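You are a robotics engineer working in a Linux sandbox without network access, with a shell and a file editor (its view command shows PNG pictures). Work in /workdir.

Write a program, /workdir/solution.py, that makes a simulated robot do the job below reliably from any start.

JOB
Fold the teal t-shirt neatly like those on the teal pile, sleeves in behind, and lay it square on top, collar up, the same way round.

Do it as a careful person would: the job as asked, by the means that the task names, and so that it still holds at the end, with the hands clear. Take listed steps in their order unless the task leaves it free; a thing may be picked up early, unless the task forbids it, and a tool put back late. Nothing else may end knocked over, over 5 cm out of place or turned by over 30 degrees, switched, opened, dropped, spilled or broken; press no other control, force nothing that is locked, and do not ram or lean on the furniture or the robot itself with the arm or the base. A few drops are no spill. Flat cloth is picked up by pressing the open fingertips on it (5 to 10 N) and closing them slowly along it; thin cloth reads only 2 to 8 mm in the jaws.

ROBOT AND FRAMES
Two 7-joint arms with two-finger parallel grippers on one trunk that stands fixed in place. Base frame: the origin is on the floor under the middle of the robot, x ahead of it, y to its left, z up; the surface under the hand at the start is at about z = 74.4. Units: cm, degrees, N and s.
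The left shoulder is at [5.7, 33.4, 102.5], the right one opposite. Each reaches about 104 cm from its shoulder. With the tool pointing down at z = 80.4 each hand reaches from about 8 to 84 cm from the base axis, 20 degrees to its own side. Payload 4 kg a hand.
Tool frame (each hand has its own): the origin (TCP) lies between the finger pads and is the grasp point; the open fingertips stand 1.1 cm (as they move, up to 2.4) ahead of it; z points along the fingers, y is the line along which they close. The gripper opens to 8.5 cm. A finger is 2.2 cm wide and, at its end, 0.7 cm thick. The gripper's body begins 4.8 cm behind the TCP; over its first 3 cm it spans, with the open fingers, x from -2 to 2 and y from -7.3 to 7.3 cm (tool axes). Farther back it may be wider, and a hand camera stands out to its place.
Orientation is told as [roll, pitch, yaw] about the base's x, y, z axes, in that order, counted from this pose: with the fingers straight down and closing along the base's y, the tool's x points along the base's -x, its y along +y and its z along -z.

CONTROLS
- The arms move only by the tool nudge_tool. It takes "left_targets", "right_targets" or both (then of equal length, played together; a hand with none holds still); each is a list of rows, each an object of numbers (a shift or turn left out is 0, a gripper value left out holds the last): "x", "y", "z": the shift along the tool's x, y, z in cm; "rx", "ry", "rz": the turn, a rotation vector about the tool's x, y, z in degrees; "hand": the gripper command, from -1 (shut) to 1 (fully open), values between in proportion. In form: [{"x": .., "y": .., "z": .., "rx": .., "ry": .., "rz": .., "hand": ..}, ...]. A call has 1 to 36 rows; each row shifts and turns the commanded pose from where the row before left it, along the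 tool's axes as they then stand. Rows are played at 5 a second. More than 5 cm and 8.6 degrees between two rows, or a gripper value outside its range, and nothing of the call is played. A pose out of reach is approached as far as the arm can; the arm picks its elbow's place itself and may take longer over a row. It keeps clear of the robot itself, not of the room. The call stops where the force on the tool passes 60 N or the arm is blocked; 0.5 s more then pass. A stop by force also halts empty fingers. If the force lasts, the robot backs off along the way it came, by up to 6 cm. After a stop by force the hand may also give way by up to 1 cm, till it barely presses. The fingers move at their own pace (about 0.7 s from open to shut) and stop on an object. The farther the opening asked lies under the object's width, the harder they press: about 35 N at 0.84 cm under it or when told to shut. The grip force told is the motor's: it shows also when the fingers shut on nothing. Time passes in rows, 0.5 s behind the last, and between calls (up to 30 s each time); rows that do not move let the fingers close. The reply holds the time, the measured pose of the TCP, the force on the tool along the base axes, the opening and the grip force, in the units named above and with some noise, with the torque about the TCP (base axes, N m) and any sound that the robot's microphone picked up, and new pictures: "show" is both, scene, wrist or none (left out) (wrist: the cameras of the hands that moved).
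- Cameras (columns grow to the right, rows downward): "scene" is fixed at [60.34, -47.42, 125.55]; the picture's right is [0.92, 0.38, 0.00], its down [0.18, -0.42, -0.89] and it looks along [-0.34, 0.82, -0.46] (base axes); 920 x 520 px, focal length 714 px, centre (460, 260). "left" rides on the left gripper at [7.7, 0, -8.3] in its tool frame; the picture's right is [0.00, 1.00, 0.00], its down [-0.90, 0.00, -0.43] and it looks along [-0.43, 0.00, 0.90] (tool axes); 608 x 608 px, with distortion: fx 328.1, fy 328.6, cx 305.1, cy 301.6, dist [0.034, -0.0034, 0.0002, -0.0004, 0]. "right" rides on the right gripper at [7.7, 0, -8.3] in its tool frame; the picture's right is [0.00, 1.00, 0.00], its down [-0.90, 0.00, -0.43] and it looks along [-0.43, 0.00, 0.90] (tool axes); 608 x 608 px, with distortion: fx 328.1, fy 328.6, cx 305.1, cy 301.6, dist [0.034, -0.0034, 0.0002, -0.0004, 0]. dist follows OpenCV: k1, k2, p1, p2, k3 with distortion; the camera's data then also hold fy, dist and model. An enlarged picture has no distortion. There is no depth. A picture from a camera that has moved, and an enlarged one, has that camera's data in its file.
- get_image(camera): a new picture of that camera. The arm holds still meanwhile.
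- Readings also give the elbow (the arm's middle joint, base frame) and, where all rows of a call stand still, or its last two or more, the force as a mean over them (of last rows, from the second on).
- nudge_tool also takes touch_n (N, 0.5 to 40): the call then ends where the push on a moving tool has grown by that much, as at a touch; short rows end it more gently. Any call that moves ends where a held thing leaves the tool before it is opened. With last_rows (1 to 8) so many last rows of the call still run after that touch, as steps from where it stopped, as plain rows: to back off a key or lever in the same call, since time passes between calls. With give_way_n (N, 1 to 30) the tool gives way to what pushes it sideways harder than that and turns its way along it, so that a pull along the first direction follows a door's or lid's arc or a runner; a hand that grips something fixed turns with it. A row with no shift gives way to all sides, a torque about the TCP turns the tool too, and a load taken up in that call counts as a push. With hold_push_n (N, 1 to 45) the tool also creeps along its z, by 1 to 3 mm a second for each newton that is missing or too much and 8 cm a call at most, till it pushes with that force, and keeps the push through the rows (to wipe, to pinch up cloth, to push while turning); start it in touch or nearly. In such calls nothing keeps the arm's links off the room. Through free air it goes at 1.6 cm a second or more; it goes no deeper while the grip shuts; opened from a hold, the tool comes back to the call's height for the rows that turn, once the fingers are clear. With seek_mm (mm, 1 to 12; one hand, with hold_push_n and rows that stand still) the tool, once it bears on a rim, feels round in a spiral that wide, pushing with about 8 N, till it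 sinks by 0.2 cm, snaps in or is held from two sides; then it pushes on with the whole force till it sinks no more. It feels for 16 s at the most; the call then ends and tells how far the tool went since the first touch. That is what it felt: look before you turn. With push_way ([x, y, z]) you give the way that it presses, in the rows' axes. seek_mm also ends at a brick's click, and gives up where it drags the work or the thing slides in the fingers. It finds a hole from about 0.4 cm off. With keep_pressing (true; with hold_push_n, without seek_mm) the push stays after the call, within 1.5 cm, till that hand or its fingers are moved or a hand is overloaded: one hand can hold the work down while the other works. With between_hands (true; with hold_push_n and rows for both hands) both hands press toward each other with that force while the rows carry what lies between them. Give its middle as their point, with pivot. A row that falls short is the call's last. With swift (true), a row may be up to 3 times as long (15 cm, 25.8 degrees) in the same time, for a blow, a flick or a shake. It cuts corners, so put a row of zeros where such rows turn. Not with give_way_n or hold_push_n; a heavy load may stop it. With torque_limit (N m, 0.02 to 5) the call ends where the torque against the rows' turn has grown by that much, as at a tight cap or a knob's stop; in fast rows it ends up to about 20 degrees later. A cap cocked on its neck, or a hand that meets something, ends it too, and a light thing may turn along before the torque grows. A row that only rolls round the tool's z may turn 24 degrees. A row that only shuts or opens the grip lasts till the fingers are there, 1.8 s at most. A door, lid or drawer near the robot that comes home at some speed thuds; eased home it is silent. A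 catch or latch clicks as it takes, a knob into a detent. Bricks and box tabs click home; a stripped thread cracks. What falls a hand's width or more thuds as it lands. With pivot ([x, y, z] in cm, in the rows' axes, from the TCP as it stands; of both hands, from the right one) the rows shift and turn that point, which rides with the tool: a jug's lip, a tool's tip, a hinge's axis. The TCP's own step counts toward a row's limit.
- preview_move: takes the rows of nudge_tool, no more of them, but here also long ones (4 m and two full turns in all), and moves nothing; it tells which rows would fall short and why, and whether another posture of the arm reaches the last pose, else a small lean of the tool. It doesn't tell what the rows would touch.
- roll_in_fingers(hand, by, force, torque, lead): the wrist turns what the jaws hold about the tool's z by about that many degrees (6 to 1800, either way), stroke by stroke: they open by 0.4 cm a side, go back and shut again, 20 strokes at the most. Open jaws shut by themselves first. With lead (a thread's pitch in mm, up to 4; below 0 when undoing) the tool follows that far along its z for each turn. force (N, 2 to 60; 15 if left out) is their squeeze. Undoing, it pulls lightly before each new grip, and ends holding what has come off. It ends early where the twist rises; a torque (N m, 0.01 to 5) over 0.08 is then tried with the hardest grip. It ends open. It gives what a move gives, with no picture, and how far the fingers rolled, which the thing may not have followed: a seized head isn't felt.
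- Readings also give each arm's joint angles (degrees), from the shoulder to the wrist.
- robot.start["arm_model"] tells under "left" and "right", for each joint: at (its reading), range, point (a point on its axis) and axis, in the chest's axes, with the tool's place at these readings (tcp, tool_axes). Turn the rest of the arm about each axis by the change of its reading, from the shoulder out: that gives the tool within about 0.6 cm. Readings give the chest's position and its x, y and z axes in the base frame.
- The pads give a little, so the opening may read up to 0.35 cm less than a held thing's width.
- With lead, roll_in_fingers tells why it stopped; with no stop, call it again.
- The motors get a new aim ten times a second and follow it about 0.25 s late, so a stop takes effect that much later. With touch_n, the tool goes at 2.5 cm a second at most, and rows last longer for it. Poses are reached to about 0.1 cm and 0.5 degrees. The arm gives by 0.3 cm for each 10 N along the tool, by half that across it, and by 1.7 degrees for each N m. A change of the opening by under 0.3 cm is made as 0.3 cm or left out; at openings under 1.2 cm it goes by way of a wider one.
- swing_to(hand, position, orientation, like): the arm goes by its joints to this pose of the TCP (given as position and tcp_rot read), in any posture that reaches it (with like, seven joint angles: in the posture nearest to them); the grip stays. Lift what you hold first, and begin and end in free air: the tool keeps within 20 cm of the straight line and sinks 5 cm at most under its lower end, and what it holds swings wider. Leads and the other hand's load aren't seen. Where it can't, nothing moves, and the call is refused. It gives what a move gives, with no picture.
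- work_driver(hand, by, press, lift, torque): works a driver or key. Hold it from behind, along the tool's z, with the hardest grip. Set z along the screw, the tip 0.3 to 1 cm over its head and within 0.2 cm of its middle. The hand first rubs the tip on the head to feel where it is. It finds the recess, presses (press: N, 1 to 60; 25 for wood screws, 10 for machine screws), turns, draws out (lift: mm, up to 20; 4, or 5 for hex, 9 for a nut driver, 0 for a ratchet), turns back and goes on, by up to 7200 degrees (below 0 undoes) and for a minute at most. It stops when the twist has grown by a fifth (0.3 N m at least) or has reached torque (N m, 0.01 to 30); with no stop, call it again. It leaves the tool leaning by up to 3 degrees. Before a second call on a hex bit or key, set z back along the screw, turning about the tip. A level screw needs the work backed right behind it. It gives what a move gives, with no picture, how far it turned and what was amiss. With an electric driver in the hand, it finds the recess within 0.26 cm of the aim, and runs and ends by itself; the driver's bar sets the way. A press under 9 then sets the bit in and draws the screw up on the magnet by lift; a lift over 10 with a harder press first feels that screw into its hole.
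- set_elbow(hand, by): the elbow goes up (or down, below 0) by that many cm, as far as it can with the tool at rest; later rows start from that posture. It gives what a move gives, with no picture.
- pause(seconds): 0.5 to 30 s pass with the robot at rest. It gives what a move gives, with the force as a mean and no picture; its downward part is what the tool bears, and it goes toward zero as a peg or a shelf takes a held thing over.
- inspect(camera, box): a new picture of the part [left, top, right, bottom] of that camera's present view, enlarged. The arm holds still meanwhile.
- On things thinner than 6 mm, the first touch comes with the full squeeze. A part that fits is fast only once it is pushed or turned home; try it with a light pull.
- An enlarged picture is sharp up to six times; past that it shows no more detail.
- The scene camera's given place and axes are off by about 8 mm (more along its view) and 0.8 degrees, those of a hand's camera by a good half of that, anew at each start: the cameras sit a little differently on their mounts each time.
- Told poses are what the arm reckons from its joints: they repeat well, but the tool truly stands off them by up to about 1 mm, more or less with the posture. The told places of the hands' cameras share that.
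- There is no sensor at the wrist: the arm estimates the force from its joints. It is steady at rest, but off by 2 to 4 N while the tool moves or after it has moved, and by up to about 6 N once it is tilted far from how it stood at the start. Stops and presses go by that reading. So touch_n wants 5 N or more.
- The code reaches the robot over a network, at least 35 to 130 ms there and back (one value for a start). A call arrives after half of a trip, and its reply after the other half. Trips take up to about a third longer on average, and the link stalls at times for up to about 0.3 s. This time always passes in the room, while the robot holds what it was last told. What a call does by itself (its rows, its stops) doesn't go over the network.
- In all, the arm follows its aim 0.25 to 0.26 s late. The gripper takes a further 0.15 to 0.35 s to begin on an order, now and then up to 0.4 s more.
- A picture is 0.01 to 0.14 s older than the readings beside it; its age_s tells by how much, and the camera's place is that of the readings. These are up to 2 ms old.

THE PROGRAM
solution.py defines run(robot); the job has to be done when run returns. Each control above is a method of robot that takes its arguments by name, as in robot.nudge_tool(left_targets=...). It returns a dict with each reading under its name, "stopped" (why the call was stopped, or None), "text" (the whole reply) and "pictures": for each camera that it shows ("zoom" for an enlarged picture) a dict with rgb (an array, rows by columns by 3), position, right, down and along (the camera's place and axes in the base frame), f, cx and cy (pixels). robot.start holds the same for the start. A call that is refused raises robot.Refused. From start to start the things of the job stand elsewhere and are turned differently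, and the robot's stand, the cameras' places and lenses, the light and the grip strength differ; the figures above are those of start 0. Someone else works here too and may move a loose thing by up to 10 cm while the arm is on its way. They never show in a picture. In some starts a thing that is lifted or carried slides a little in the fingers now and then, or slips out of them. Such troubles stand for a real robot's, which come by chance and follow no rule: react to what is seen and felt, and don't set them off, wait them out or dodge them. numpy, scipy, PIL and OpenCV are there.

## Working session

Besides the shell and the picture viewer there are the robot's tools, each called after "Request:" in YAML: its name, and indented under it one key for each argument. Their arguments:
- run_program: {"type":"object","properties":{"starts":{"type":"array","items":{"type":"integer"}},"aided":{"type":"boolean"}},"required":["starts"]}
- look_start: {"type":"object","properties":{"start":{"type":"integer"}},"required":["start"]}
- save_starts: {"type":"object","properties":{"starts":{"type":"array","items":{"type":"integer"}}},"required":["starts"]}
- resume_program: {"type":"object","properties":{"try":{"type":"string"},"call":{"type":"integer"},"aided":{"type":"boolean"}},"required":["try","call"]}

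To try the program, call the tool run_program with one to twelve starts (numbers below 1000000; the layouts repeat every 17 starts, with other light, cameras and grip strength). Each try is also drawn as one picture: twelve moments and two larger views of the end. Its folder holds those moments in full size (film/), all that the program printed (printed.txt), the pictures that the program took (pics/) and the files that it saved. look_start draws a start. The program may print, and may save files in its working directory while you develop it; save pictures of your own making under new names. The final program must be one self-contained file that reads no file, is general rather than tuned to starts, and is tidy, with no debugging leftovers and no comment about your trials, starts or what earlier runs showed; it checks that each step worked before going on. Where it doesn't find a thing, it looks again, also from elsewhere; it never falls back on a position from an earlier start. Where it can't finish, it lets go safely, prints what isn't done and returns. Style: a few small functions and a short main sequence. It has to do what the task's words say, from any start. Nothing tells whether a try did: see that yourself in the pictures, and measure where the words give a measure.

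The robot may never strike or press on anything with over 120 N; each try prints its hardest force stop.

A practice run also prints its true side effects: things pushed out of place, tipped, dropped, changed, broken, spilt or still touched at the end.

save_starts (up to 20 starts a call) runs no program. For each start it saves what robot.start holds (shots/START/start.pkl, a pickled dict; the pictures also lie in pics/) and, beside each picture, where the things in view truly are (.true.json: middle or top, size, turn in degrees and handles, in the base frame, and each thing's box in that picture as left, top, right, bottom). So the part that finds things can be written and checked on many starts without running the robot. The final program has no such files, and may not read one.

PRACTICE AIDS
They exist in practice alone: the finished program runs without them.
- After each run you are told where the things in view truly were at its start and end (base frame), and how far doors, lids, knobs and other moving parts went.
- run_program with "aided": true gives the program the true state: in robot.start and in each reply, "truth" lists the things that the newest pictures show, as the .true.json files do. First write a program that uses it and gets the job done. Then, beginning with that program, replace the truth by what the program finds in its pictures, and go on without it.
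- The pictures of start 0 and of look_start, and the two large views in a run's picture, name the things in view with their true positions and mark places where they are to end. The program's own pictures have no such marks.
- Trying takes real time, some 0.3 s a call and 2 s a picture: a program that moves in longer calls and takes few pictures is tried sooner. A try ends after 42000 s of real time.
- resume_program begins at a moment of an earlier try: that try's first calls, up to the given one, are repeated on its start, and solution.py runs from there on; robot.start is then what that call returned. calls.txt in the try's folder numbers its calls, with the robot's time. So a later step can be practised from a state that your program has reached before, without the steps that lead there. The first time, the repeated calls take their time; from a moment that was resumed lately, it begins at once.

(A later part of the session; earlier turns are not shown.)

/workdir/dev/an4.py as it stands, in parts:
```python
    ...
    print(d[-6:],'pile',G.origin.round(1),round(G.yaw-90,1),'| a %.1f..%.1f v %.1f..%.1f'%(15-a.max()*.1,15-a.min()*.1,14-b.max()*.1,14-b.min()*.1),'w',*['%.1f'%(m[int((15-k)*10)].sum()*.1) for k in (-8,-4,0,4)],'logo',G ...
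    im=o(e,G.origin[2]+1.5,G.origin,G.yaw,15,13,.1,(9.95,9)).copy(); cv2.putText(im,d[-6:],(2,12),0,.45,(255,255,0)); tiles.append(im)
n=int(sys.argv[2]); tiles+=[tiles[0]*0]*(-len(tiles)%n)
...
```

Request:
run_program:
  starts: [765008,765009,765010,765011,765012,765013,765014,765015,765016]

```text
start 765008: the program ran to its end; ended at 134 s after 82 calls; force stops 0; side effects: none; picture: runs/024_start765008/film.png
truly, at the start (base frame, cm): teal t-shirt middle [51.9, 2.6, 74.8], its own corners (two of the hem, then the upper outer ends) [[27.5, 9.8, 74.7], [37.7, -18.5, 74.8], [69.2, -15.6, 74.8], [53.5, 27.7, 74.8]], the middle of its top edge [68.8, 8.8, 74.7], 100% lying open; folded teal t-shirt middle [59.0, -36.4, 79.6], turned -82.0 degrees; folded teal t-shirt middle [59.1, -37.1, 77.6], turned -81.0 degrees; folded teal t-shirt middle [59.6, -36.4, 75.5], turned -83.0 degrees
truly, at the end (base frame, cm): teal t-shirt middle [58.4, -36.6, 82.2], its own corners (two of the hem, then the upper outer ends) [[66.4, -31.7, 81.3], [65.4, -37.5, 82.5], [62.3, -32.8, 83.0], [63.6, -35.3, 82.4]], the middle of its top edge [68.2, -35.4, 80.8], 28% lying open; folded teal t-shirt middle [59.0, -36.4, 79.6], turned -82.0 degrees; folded teal t-shirt middle [59.1, -37.1, 77.6], turned -81.0 degrees; folded teal t-shirt middle [59.6, -36.4, 75.5], turned -83.0 degrees
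The shirt lies folded on the pile.

start 765009: the program ran to its end; ended at 143 s after 82 calls; force stops 0; side effects: none; picture: runs/024_start765009/film.png
truly, at the start (base frame, cm): teal t-shirt middle [50.6, 12.6, 74.8], its own corners (two of the hem, then the upper outer ends) [[29.7, 27.1, 74.7], [30.4, -3.0, 74.8], [61.2, -10.2, 74.8], [60.1, 35.8, 74.8]], the middle of its top edge [68.6, 13.0, 74.7], 100% lying open; folded teal t-shirt middle [49.1, -27.7, 79.6], turned -68.0 degrees; folded teal t-shirt middle [49.1, -28.0, 77.6], turned -67.0 degrees; folded teal t-shirt middle [49.4, -27.2, 75.5], turned -70.0 degrees
truly, at the end (base frame, cm): teal t-shirt middle [48.9, -28.0, 82.1], its own corners (two of the hem, then the upper outer ends) [[56.0, -22.3, 81.7], [55.9, -27.5, 81.5], [51.5, -23.4, 82.4], [53.2, -28.1, 82.0]], the middle of its top edge [58.3, -24.1, 80.6], 28% lying open; folded teal t-shirt middle [49.0, -27.7, 79.6], turned -68.0 degrees; folded teal t-shirt middle [49.1, -28.0, 77.6], turned -67.0 degrees; folded teal t-shirt middle [49.4, -27.2, 75.5], turned -70.0 degrees
The shirt lies folded on the pile.

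start 765010: the program ran to its end; ended at 127 s after 82 calls; force stops 0; side effects: none; picture: runs/024_start765010/film.png
truly, at the start (base frame, cm): teal t-shirt middle [54.5, -9.5, 74.3], its own corners (two of the hem, then the upper outer ends) [[31.0, 0.2, 74.2], [38.2, -29.0, 74.3], [69.8, -29.4, 74.3], [58.8, 15.3, 74.3]], the middle of its top edge [72.0, -5.2, 74.2], 100% lying open; folded teal t-shirt middle [54.7, -44.6, 79.1], turned -84.0 degrees; folded teal t-shirt middle [54.7, -45.0, 77.1], turned -83.0 degrees; folded teal t-shirt middle [55.1, -44.3, 75.0], turned -86.0 degrees
truly, at the end (base frame, cm): teal t-shirt middle [54.0, -44.8, 81.7], its own corners (two of the hem, then the upper outer ends) [[61.9, -40.1, 80.7], [61.1, -45.3, 81.6], [59.5, -42.7, 82.5], [59.2, -46.2, 82.3]], the middle of its top edge [63.7, -43.4, 80.3], 27% lying open; folded teal t-shirt middle [54.7, -44.6, 79.1], turned -84.0 degrees; folded teal t-shirt middle [54.7, -45.0, 77.1], turned -83.0 degrees; folded teal t-shirt middle [55.1, -44.3, 75.0], turned -86.0 degrees
The shirt lies folded on the pile.

start 765011: the program ran to its end; ended at 128 s after 82 calls; force stops 0; side effects: none; picture: runs/024_start765011/film.png
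truly, at the start (base frame, cm): teal t-shirt middle [45.2, -3.7, 75.0], its own corners (two of the hem, then the upper outer ends) [[24.7, 11.3, 75.0], [24.7, -18.8, 75.0], [55.3, -26.7, 75.1], [55.2, 19.4, 75.1]], the middle of its top edge [63.2, -3.6, 75.0], 100% lying open; folded teal t-shirt middle [36.8, -37.5, 79.9], turned -88.0 degrees; folded teal t-shirt middle [36.8, -37.9, 77.8], turned -87.0 degrees; folded teal t-shirt middle [37.3, -37.3, 75.8], turned -89.0 degrees
truly, at the end (base frame, cm): teal t-shirt middle [35.9, -37.8, 82.3], its own corners (two of the hem, then the upper outer ends) [[43.5, -34.3, 81.9], [42.9, -40.0, 82.3], [40.5, -35.9, 82.7], [40.6, -36.0, 81.5]], the middle of its top edge [46.0, -37.4, 81.0], 28% lying open; folded teal t-shirt middle [36.8, -37.5, 79.9], turned -88.0 degrees; folded teal t-shirt middle [36.8, -37.9, 77.8], turned -87.0 degrees; folded teal t-shirt middle [37.3, -37.3, 75.8], turned -89.0 degrees
The shirt lies folded on the pile.

start 765012: the program ran to its end; ended at 143 s after 82 calls; force stops 0; side effects: none; picture: runs/024_start765012/film.png
truly, at the start (base frame, cm): teal t-shirt middle [49.3, 14.5, 75.1], its own corners (two of the hem, then the upper outer ends) [[29.8, 30.7, 75.1], [28.0, 0.7, 75.1], [58.0, -9.1, 75.2], [60.8, 36.8, 75.2]], the middle of its top edge [67.3, 13.3, 75.1], 100% lying open; folded teal t-shirt middle [47.8, -29.9, 80.0], turned -57.0 degrees; folded teal t-shirt middle [48.0, -30.1, 75.9], turned -59.0 degrees
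truly, at the end (base frame, cm): teal t-shirt middle [47.2, -30.6, 82.6], its own corners (two of the hem, then the upper outer ends) [[53.2, -24.0, 82.1], [53.7, -27.6, 82.8], [49.2, -25.4, 84.1], [51.3, -29.1, 83.4]], the middle of its top edge [55.6, -25.4, 81.1], 27% lying open; folded teal t-shirt middle [47.9, -31.1, 77.9], turned -56.0 degrees; folded teal t-shirt middle [48.0, -30.1, 75.9], turned -59.0 degrees
The shirt lies folded on the pile.

start 765013: the program ran to its end; ended at 139 s after 82 calls; force stops 0; side effects: none; picture: runs/024_start765013/film.png
truly, at the start (base frame, cm): teal t-shirt middle [50.8, 16.8, 74.6], its own corners (two of the hem, then the upper outer ends) [[26.8, 25.1, 74.6], [35.8, -3.7, 74.6], [67.3, -2.2, 74.7], [53.6, 41.8, 74.7]], the middle of its top edge [68.1, 22.2, 74.5], 100% lying open; folded teal t-shirt middle [48.1, -23.4, 79.5], turned -111.0 degrees; folded teal t-shirt middle [47.4, -24.1, 77.4], turned -110.0 degrees; folded teal t-shirt middle [48.1, -23.7, 75.4], turned -112.0 degrees
truly, at the end (base frame, cm): teal t-shirt middle [47.6, -23.3, 82.0], its own corners (two of the hem, then the upper outer ends) [[56.4, -24.6, 81.4], [53.9, -27.7, 81.7], [53.1, -20.0, 82.8], [51.6, -24.4, 81.4]], the middle of its top edge [57.2, -26.8, 80.5], 27% lying open; folded teal t-shirt middle [48.1, -23.4, 79.5], turned -111.0 degrees; folded teal t-shirt middle [47.4, -24.1, 77.4], turned -110.0 degrees; folded teal t-shirt middle [48.1, -23.7, 75.4], turned -112.0 degrees
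The shirt lies folded on the pile.

start 765014: the program ran to its end; ended at 146 s after 86 calls; force stops 0; side effects: none; picture: runs/024_start765014/film.png
truly, at the start (base frame, cm): teal t-shirt middle [55.9, -9.3, 73.3], its own corners (two of the hem, then the upper outer ends) [[36.5, 7.2, 73.3], [34.5, -22.9, 73.3], [64.4, -32.9, 73.4], [67.6, 13.0, 73.4]], the middle of its top edge [73.9, -10.5, 73.2], 100% lying open; folded teal t-shirt middle [37.8, -47.2, 78.2], turned -80.0 degrees; folded teal t-shirt middle [37.8, -47.6, 76.1], turned -79.0 degrees; folded teal t-shirt middle [38.2, -46.8, 74.1], turned -81.0 degrees
truly, at the end (base frame, cm): teal t-shirt middle [37.1, -48.2, 80.4], its own corners (two of the hem, then the upper outer ends) [[43.8, -42.0, 79.8], [46.0, -50.6, 80.3], [40.2, -43.6, 80.6], [41.3, -47.2, 79.8]], the middle of its top edge [47.3, -46.2, 79.3], 30% lying open; folded teal t-shirt middle [37.8, -47.2, 78.2], turned -80.0 degrees; folded teal t-shirt middle [37.8, -47.6, 76.1], turned -79.0 degrees; folded teal t-shirt middle [38.2, -46.8, 74.1], turned -81.0 degrees
The shirt lies folded on the pile.

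start 765015: the program ran to its end; ended at 142 s after 82 calls; force stops 0; side effects: none; picture: runs/024_start765015/film.png
truly, at the start (base frame, cm): teal t-shirt middle [49.5, 11.9, 75.1], its own corners (two of the hem, then the upper outer ends) [[31.6, 29.9, 75.0], [26.9, 0.2, 75.1], [55.9, -12.4, 75.2], [63.0, 33.1, 75.2]], the middle of its top edge [67.3, 9.2, 75.0], 100% lying open; folded teal t-shirt middle [42.2, -28.0, 79.9], turned -103.0 degrees; folded teal t-shirt middle [41.9, -28.7, 77.9], turned -102.0 degrees; folded teal t-shirt middle [42.5, -28.2, 75.9], turned -105.0 degrees
truly, at the end (base frame, cm): teal t-shirt middle [41.4, -28.2, 82.4], its own corners (two of the hem, then the upper outer ends) [[49.8, -24.7, 82.1], [48.5, -32.8, 82.4], [46.7, -27.1, 82.3], [45.1, -28.8, 82.2]], the middle of its top edge [50.8, -30.9, 81.1], 29% lying open; folded teal t-shirt middle [42.2, -28.0, 79.9], turned -103.0 degrees; folded teal t-shirt middle [41.9, -28.7, 77.9], turned -102.0 degrees; folded teal t-shirt middle [42.5, -28.2, 75.9], turned -105.0 degrees
The shirt lies folded on the pile.

start 765016: the program ran to its end; ended at 133 s after 82 calls; force stops 0; side effects: none; picture: runs/024_start765016/film.png
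truly, at the start (base frame, cm): teal t-shirt middle [53.3, -6.3, 74.0], its own corners (two of the hem, then the upper outer ends) [[29.3, 2.2, 73.9], [38.1, -26.6, 74.0], [69.7, -25.4, 74.0], [56.3, 18.7, 74.0]], the middle of its top edge [70.6, -1.1, 73.9], 100% lying open; folded teal t-shirt middle [44.2, -49.6, 78.8], turned -70.0 degrees; folded teal t-shirt middle [44.2, -50.0, 76.8], turned -69.0 degrees; folded teal t-shirt middle [44.5, -49.1, 74.7], turned -71.0 degrees
truly, at the end (base frame, cm): teal t-shirt middle [43.5, -50.1, 81.2], its own corners (two of the hem, then the upper outer ends) [[49.3, -43.9, 80.8], [51.8, -50.7, 81.5], [46.7, -45.3, 81.6], [47.1, -48.5, 80.8]], the middle of its top edge [53.1, -46.5, 80.0], 29% lying open; folded teal t-shirt middle [44.5, -49.1, 74.7], turned -71.0 degrees
The shirt lies folded on the pile.
```

Request:
run_program:
  starts: [765000,765001,765002,765003,765004,765005,765006,765007]

```text
start 765000: the program ran to its end; ended at 141 s after 82 calls; force stops 0; side effects: none; picture: runs/025_start765000/film.png
truly, at the start (base frame, cm): teal t-shirt middle [52.0, 16.7, 74.9], its own corners (two of the hem, then the upper outer ends) [[31.3, 31.4, 74.9], [31.8, 1.2, 74.9], [62.5, -6.2, 75.0], [61.7, 39.9, 75.0]], the middle of its top edge [70.0, 17.0, 74.9], 100% lying open; folded teal t-shirt middle [52.4, -32.5, 79.8], turned -103.0 degrees; folded teal t-shirt middle [51.9, -33.3, 77.7], turned -102.0 degrees; folded teal t-shirt middle [52.5, -32.8, 75.7], turned -104.0 degrees
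truly, at the end (base frame, cm): teal t-shirt middle [51.7, -32.8, 82.2], its own corners (two of the hem, then the upper outer ends) [[61.0, -29.5, 81.4], [57.7, -39.5, 81.6], [56.5, -33.1, 82.7], [56.1, -31.3, 81.4]], the middle of its top edge [61.4, -35.3, 80.9], 30% lying open; folded teal t-shirt middle [52.4, -32.5, 79.8], turned -103.0 degrees; folded teal t-shirt middle [51.9, -33.3, 77.7], turned -102.0 degrees; folded teal t-shirt middle [52.5, -32.8, 75.7], turned -104.0 degrees
The shirt lies folded on the pile.

start 765001: the program ran to its end; ended at 133 s after 82 calls; force stops 0; side effects: none; picture: runs/025_start765001/film.png
truly, at the start (base frame, cm): teal t-shirt middle [50.8, 3.5, 74.2], its own corners (two of the hem, then the upper outer ends) [[30.2, 18.5, 74.1], [30.4, -11.6, 74.2], [61.0, -19.5, 74.2], [60.8, 26.6, 74.2]], the middle of its top edge [68.8, 3.6, 74.1], 100% lying open; folded teal t-shirt middle [49.8, -38.8, 79.0], turned -83.0 degrees; folded teal t-shirt middle [49.8, -39.2, 76.9], turned -82.0 degrees; folded teal t-shirt middle [50.3, -38.5, 74.9], turned -84.0 degrees
truly, at the end (base frame, cm): teal t-shirt middle [49.5, -39.8, 81.3], its own corners (two of the hem, then the upper outer ends) [[56.2, -35.9, 81.7], [57.3, -41.5, 81.5], [54.9, -37.0, 81.6], [53.8, -36.4, 80.9]], the middle of its top edge [59.7, -38.0, 80.0], 30% lying open; folded teal t-shirt middle [50.3, -38.5, 74.9], turned -84.0 degrees
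The shirt lies folded on the pile.

start 765002: the program ran to its end; ended at 145 s after 82 calls; force stops 0; side effects: none; picture: runs/025_start765002/film.png
truly, at the start (base frame, cm): teal t-shirt middle [51.3, 14.0, 74.0], its own corners (two of the hem, then the upper outer ends) [[29.0, 26.1, 74.0], [33.1, -3.7, 74.1], [64.5, -7.4, 74.1], [58.2, 38.2, 74.1]], the middle of its top edge [69.2, 16.5, 74.0], 100% lying open; folded teal t-shirt middle [39.8, -28.4, 78.9], turned -74.0 degrees; folded teal t-shirt middle [39.8, -28.7, 76.8], turned -73.0 degrees; folded teal t-shirt middle [40.2, -28.0, 74.8], turned -75.0 degrees
truly, at the end (base frame, cm): teal t-shirt middle [39.1, -28.7, 81.4], its own corners (two of the hem, then the upper outer ends) [[46.4, -22.5, 80.4], [46.5, -30.8, 81.9], [43.6, -25.8, 81.8], [44.2, -29.4, 81.3]], the middle of its top edge [48.6, -25.7, 80.1], 28% lying open; folded teal t-shirt middle [39.8, -28.4, 78.9], turned -74.0 degrees; folded teal t-shirt middle [40.2, -28.0, 74.8], turned -75.0 degrees
The shirt lies folded on the pile.

start 765003: the program ran to its end; ended at 131 s after 82 calls; force stops 0; side effects: none; picture: runs/025_start765003/film.png
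truly, at the start (base frame, cm): teal t-shirt middle [52.8, 5.6, 73.7], its own corners (two of the hem, then the upper outer ends) [[32.6, 21.1, 73.7], [32.0, -9.0, 73.7], [62.4, -17.6, 73.8], [63.4, 28.4, 73.8]], the middle of its top edge [70.8, 5.2, 73.7], 100% lying open; folded teal t-shirt middle [38.7, -40.7, 78.6], turned -96.0 degrees; folded teal t-shirt middle [38.6, -41.4, 76.5], turned -95.0 degrees; folded teal t-shirt middle [39.1, -40.9, 74.5], turned -97.0 degrees
truly, at the end (base frame, cm): teal t-shirt middle [37.5, -40.6, 81.1], its own corners (two of the hem, then the upper outer ends) [[46.4, -33.2, 80.3], [44.9, -44.2, 80.4], [42.6, -38.8, 82.1], [41.6, -39.9, 80.3]], the middle of its top edge [47.4, -42.8, 79.7], 29% lying open; folded teal t-shirt middle [38.7, -40.7, 78.6], turned -96.0 degrees; folded teal t-shirt middle [38.6, -41.4, 76.5], turned -95.0 degrees; folded teal t-shirt middle [39.1, -40.9, 74.5], turned -97.0 degrees
The shirt lies folded on the pile.

start 765004: the program ran to its end; ended at 135 s after 82 calls; force stops 0; side effects: none; picture: runs/025_start765004/film.png
truly, at the start (base frame, cm): teal t-shirt middle [51.9, -9.6, 74.8], its own corners (two of the hem, then the upper outer ends) [[30.7, 4.4, 74.8], [32.2, -25.7, 74.8], [63.2, -32.1, 74.9], [60.8, 13.9, 74.9]], the middle of its top edge [69.9, -8.7, 74.7], 100% lying open; folded teal t-shirt middle [44.7, -51.6, 79.7], turned -116.0 degrees; folded teal t-shirt middle [44.0, -52.2, 77.6], turned -114.0 degrees; folded teal t-shirt middle [44.8, -51.8, 75.6], turned -117.0 degrees
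truly, at the end (base frame, cm): teal t-shirt middle [44.0, -51.4, 82.3], its own corners (two of the hem, then the upper outer ends) [[51.4, -52.6, 82.8], [47.3, -54.4, 81.3], [49.8, -52.6, 82.8], [48.4, -53.7, 82.0]], the middle of its top edge [53.4, -55.9, 80.8], 28% lying open; folded teal t-shirt middle [44.0, -52.2, 77.6], turned -114.0 degrees; folded teal t-shirt middle [44.8, -51.8, 75.6], turned -117.0 degrees
The shirt lies folded on the pile.

start 765005: the program ran to its end; ended at 136 s after 82 calls; force stops 0; side effects: none; picture: runs/025_start765005/film.png
truly, at the start (base frame, cm): teal t-shirt middle [52.2, 3.7, 75.0], its own corners (two of the hem, then the upper outer ends) [[29.6, 15.3, 74.9], [34.3, -14.4, 75.0], [65.8, -17.4, 75.0], [58.5, 28.0, 75.0]], the middle of its top edge [70.0, 6.5, 74.9], 100% lying open; folded teal t-shirt middle [46.4, -42.4, 79.8], turned -69.0 degrees; folded teal t-shirt middle [46.5, -42.8, 77.7], turned -68.0 degrees; folded teal t-shirt middle [46.8, -41.9, 75.7], turned -71.0 degrees
truly, at the end (base frame, cm): teal t-shirt middle [45.8, -43.1, 82.4], its own corners (two of the hem, then the upper outer ends) [[51.8, -37.1, 81.7], [54.4, -43.1, 82.2], [50.8, -41.4, 83.4], [49.2, -39.8, 82.6]], the middle of its top edge [55.1, -40.5, 81.0], 27% lying open; folded teal t-shirt middle [46.4, -42.4, 79.8], turned -69.0 degrees; folded teal t-shirt middle [46.5, -42.8, 77.7], turned -68.0 degrees; folded teal t-shirt middle [46.8, -41.9, 75.7], turned -71.0 degrees
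The shirt lies folded on the pile.

start 765006: the program ran to its end; ended at 132 s after 82 calls; force stops 0; side effects: none; picture: runs/025_start765006/film.png
truly, at the start (base frame, cm): teal t-shirt middle [53.7, 4.9, 75.1], its own corners (two of the hem, then the upper outer ends) [[35.9, 23.0, 75.0], [31.1, -6.7, 75.1], [60.0, -19.5, 75.1], [67.3, 26.0, 75.1]], the middle of its top edge [71.5, 2.0, 75.0], 100% lying open; folded teal t-shirt middle [44.8, -43.7, 79.9], turned -84.0 degrees; folded teal t-shirt middle [44.7, -44.0, 77.9], turned -83.0 degrees; folded teal t-shirt middle [45.2, -43.4, 75.8], turned -85.0 degrees
truly, at the end (base frame, cm): teal t-shirt middle [44.2, -44.1, 82.4], its own corners (two of the hem, then the upper outer ends) [[51.7, -39.4, 81.9], [51.9, -46.6, 82.9], [48.5, -41.4, 83.2], [48.9, -41.5, 82.5]], the middle of its top edge [54.4, -43.3, 81.1], 28% lying open; folded teal t-shirt middle [44.8, -43.7, 79.9], turned -84.0 degrees; folded teal t-shirt middle [44.7, -44.0, 77.9], turned -83.0 degrees; folded teal t-shirt middle [45.2, -43.4, 75.8], turned -85.0 degrees
The shirt lies folded on the pile.

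start 765007: the program ran to its end; ended at 127 s after 82 calls; force stops 0; side effects: none; picture: runs/025_start765007/film.png
truly, at the start (base frame, cm): teal t-shirt middle [51.3, 8.4, 74.3], its own corners (two of the hem, then the upper outer ends) [[31.0, 23.7, 74.3], [30.6, -6.4, 74.3], [61.1, -14.8, 74.4], [61.7, 31.3, 74.4]], the middle of its top edge [69.3, 8.1, 74.3], 100% lying open; folded teal t-shirt middle [43.4, -35.9, 79.2], turned -127.0 degrees; folded teal t-shirt middle [42.3, -36.1, 77.1], turned -126.0 degrees; folded teal t-shirt middle [43.1, -35.8, 75.1], turned -129.0 degrees
truly, at the end (base frame, cm): teal t-shirt middle [42.8, -35.5, 81.8], its own corners (two of the hem, then the upper outer ends) [[51.4, -37.3, 82.4], [45.6, -42.2, 82.5], [48.2, -36.8, 82.9], [46.7, -36.0, 81.9]], the middle of its top edge [50.5, -41.4, 80.3], 28% lying open; folded teal t-shirt middle [43.4, -35.8, 79.2], turned -127.0 degrees; folded teal t-shirt middle [42.3, -36.1, 77.1], turned -126.0 degrees; folded teal t-shirt middle [43.1, -35.8, 75.1], turned -129.0 degrees
The shirt lies folded on the pile.
```

```bash
cd /workdir && python3 dev/an4.py pics/m.png 6 runs/024* runs/025* | sed 's/pile.*|//'
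```

```text
765008  a -9.9..10.1 v -8.8..8.7 w 16.8 17.1 17.4 17.3 logo [ 0.1 -0.2] yaw 0.3
765009  a -9.4..10.5 v -9.0..8.8 w 17.1 16.7 17.0 17.4 logo [ 0.5 -0.3] yaw 0.8
765010  a -9.9..10.1 v -8.7..8.9 w 15.8 16.3 17.0 17.7 logo [-0.1  0. ] yaw 1.1
765011  a -9.9..10.0 v -9.0..8.3 w 16.6 16.9 17.2 17.3 logo [-0.1  0. ] yaw -0.6
765012  a -10.0..10.1 v -9.0..8.2 w 16.1 16.0 16.6 17.1 logo [-0.2 -0.3] yaw -0.2
765013  a -9.5..10.4 v -8.3..8.2 w 15.9 15.6 16.2 16.4 logo [ 0.3 -0. ] yaw 0.8
765014  a -10.4..10.5 v -10.0..8.3 w 17.3 17.4 17.6 18.2 logo [-0.2 -1.5] yaw 3.3
765015  a -9.8..10.0 v -9.3..8.8 w 17.2 17.2 17.7 18.1 logo [ 0.  -0.5] yaw 0.4
765016  a -9.8..10.2 v -9.3..8.3 w 16.5 16.9 17.2 17.5 logo [-0.2 -0.4] yaw -0.3
765000  a -9.9..10.2 v -9.8..8.6 w 16.8 17.3 17.9 18.4 logo [ 0.2 -0.4] yaw -0.5
765001  a -9.7..10.4 v -10.4..7.8 w 16.8 16.6 17.6 18.1 logo [ 0.5 -0.6] yaw -0.7
765002  a -10.0..10.1 v -8.8..9.4 w 16.6 16.8 17.5 18.0 logo [-0.1  0.1] yaw 2.6
765003  a -10.5..10.0 v -9.6..9.2 w 16.7 17.4 18.3 18.7 logo [-0.5 -0.5] yaw -0.4
765004  a -10.0..10.5 v -9.2..8.4 w 16.3 17.1 17.0 17.1 logo [0.4 0.2] yaw -3.2
765005  a -9.8..9.9 v -9.4..8.1 w 16.7 17.0 17.2 17.3 logo [-0.2 -0.5] yaw -1.5
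765006  a -9.8..10.2 v -9.4..8.1 w 16.6 16.8 17.0 17.3 logo [ 0.3 -0.4] yaw -1.0
765007  a -9.7..10.1 v -9.2..8.6 w 16.3 16.6 17.2 17.9 logo [-0.1 -0. ] yaw -1.2
```

View /workdir/pics/m.png

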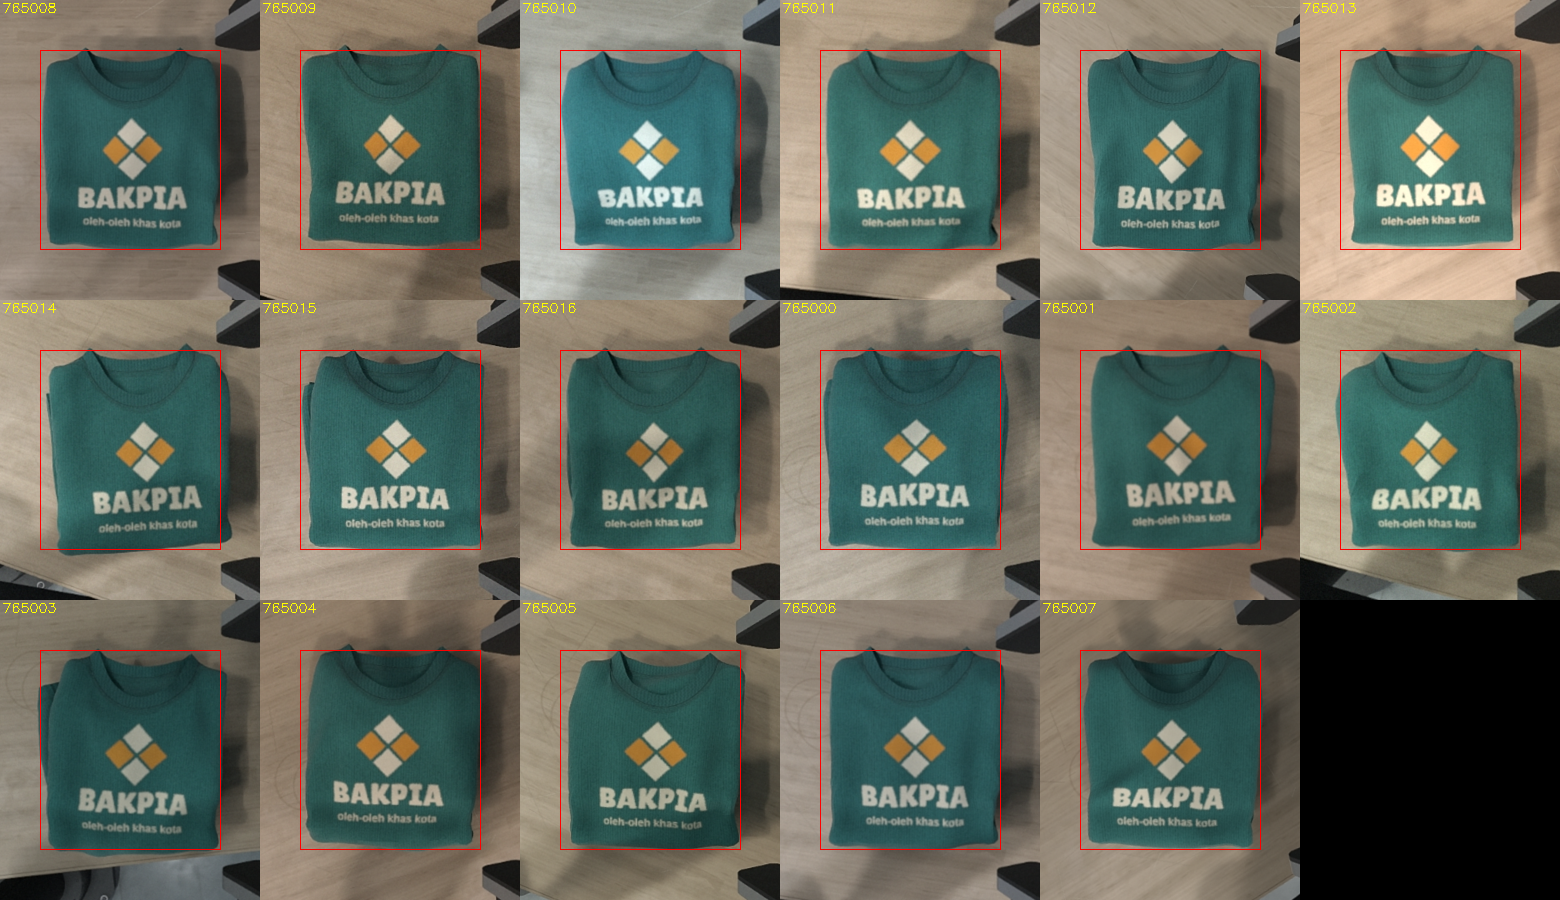

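```bash
cd /workdir && cmp solution.py runs/025_start765007/solution.py && echo same-as-run; grep -n "open(\|pickle\|truth\|print(" solution.py; sed -e 's/im=o(e,G.origin\[2\]+1.5,G.origin,G.yaw,15,13,.1,(9.95,9)).copy()/im=o(e,G.origin[2]+1.5,G.origin,G.yaw,12,12,.04,(9.95,9)).copy(); [cv2.line(im,(k,128),(k,140),(255,255,0)) for k in range(0,200,25)]/' dev/an4.py > /tmp/an4b.py && python3 /tmp/an4b.py pics/m.png 1 runs/025_start765003
```

```text
same-as-run
461:            print(f"Not done: {', '.join(name for name, _ in steps[index:])} ({trouble}).")
463:    print('The shirt lies folded on the pile.')
765003 pile [ 38.8 -40.7  79.5] -95.9 | a -10.5..10.0 v -9.6..9.2 w 16.7 17.4 18.3 18.7 logo [-0.5 -0.5] yaw -0.4
```

View /workdir/pics/m.png

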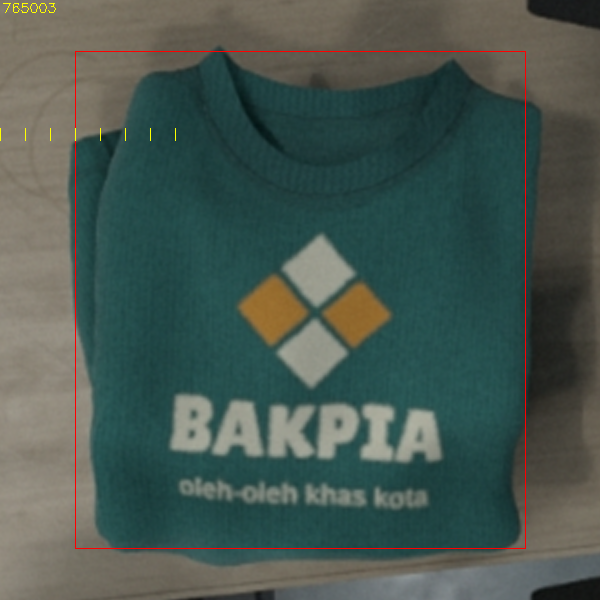

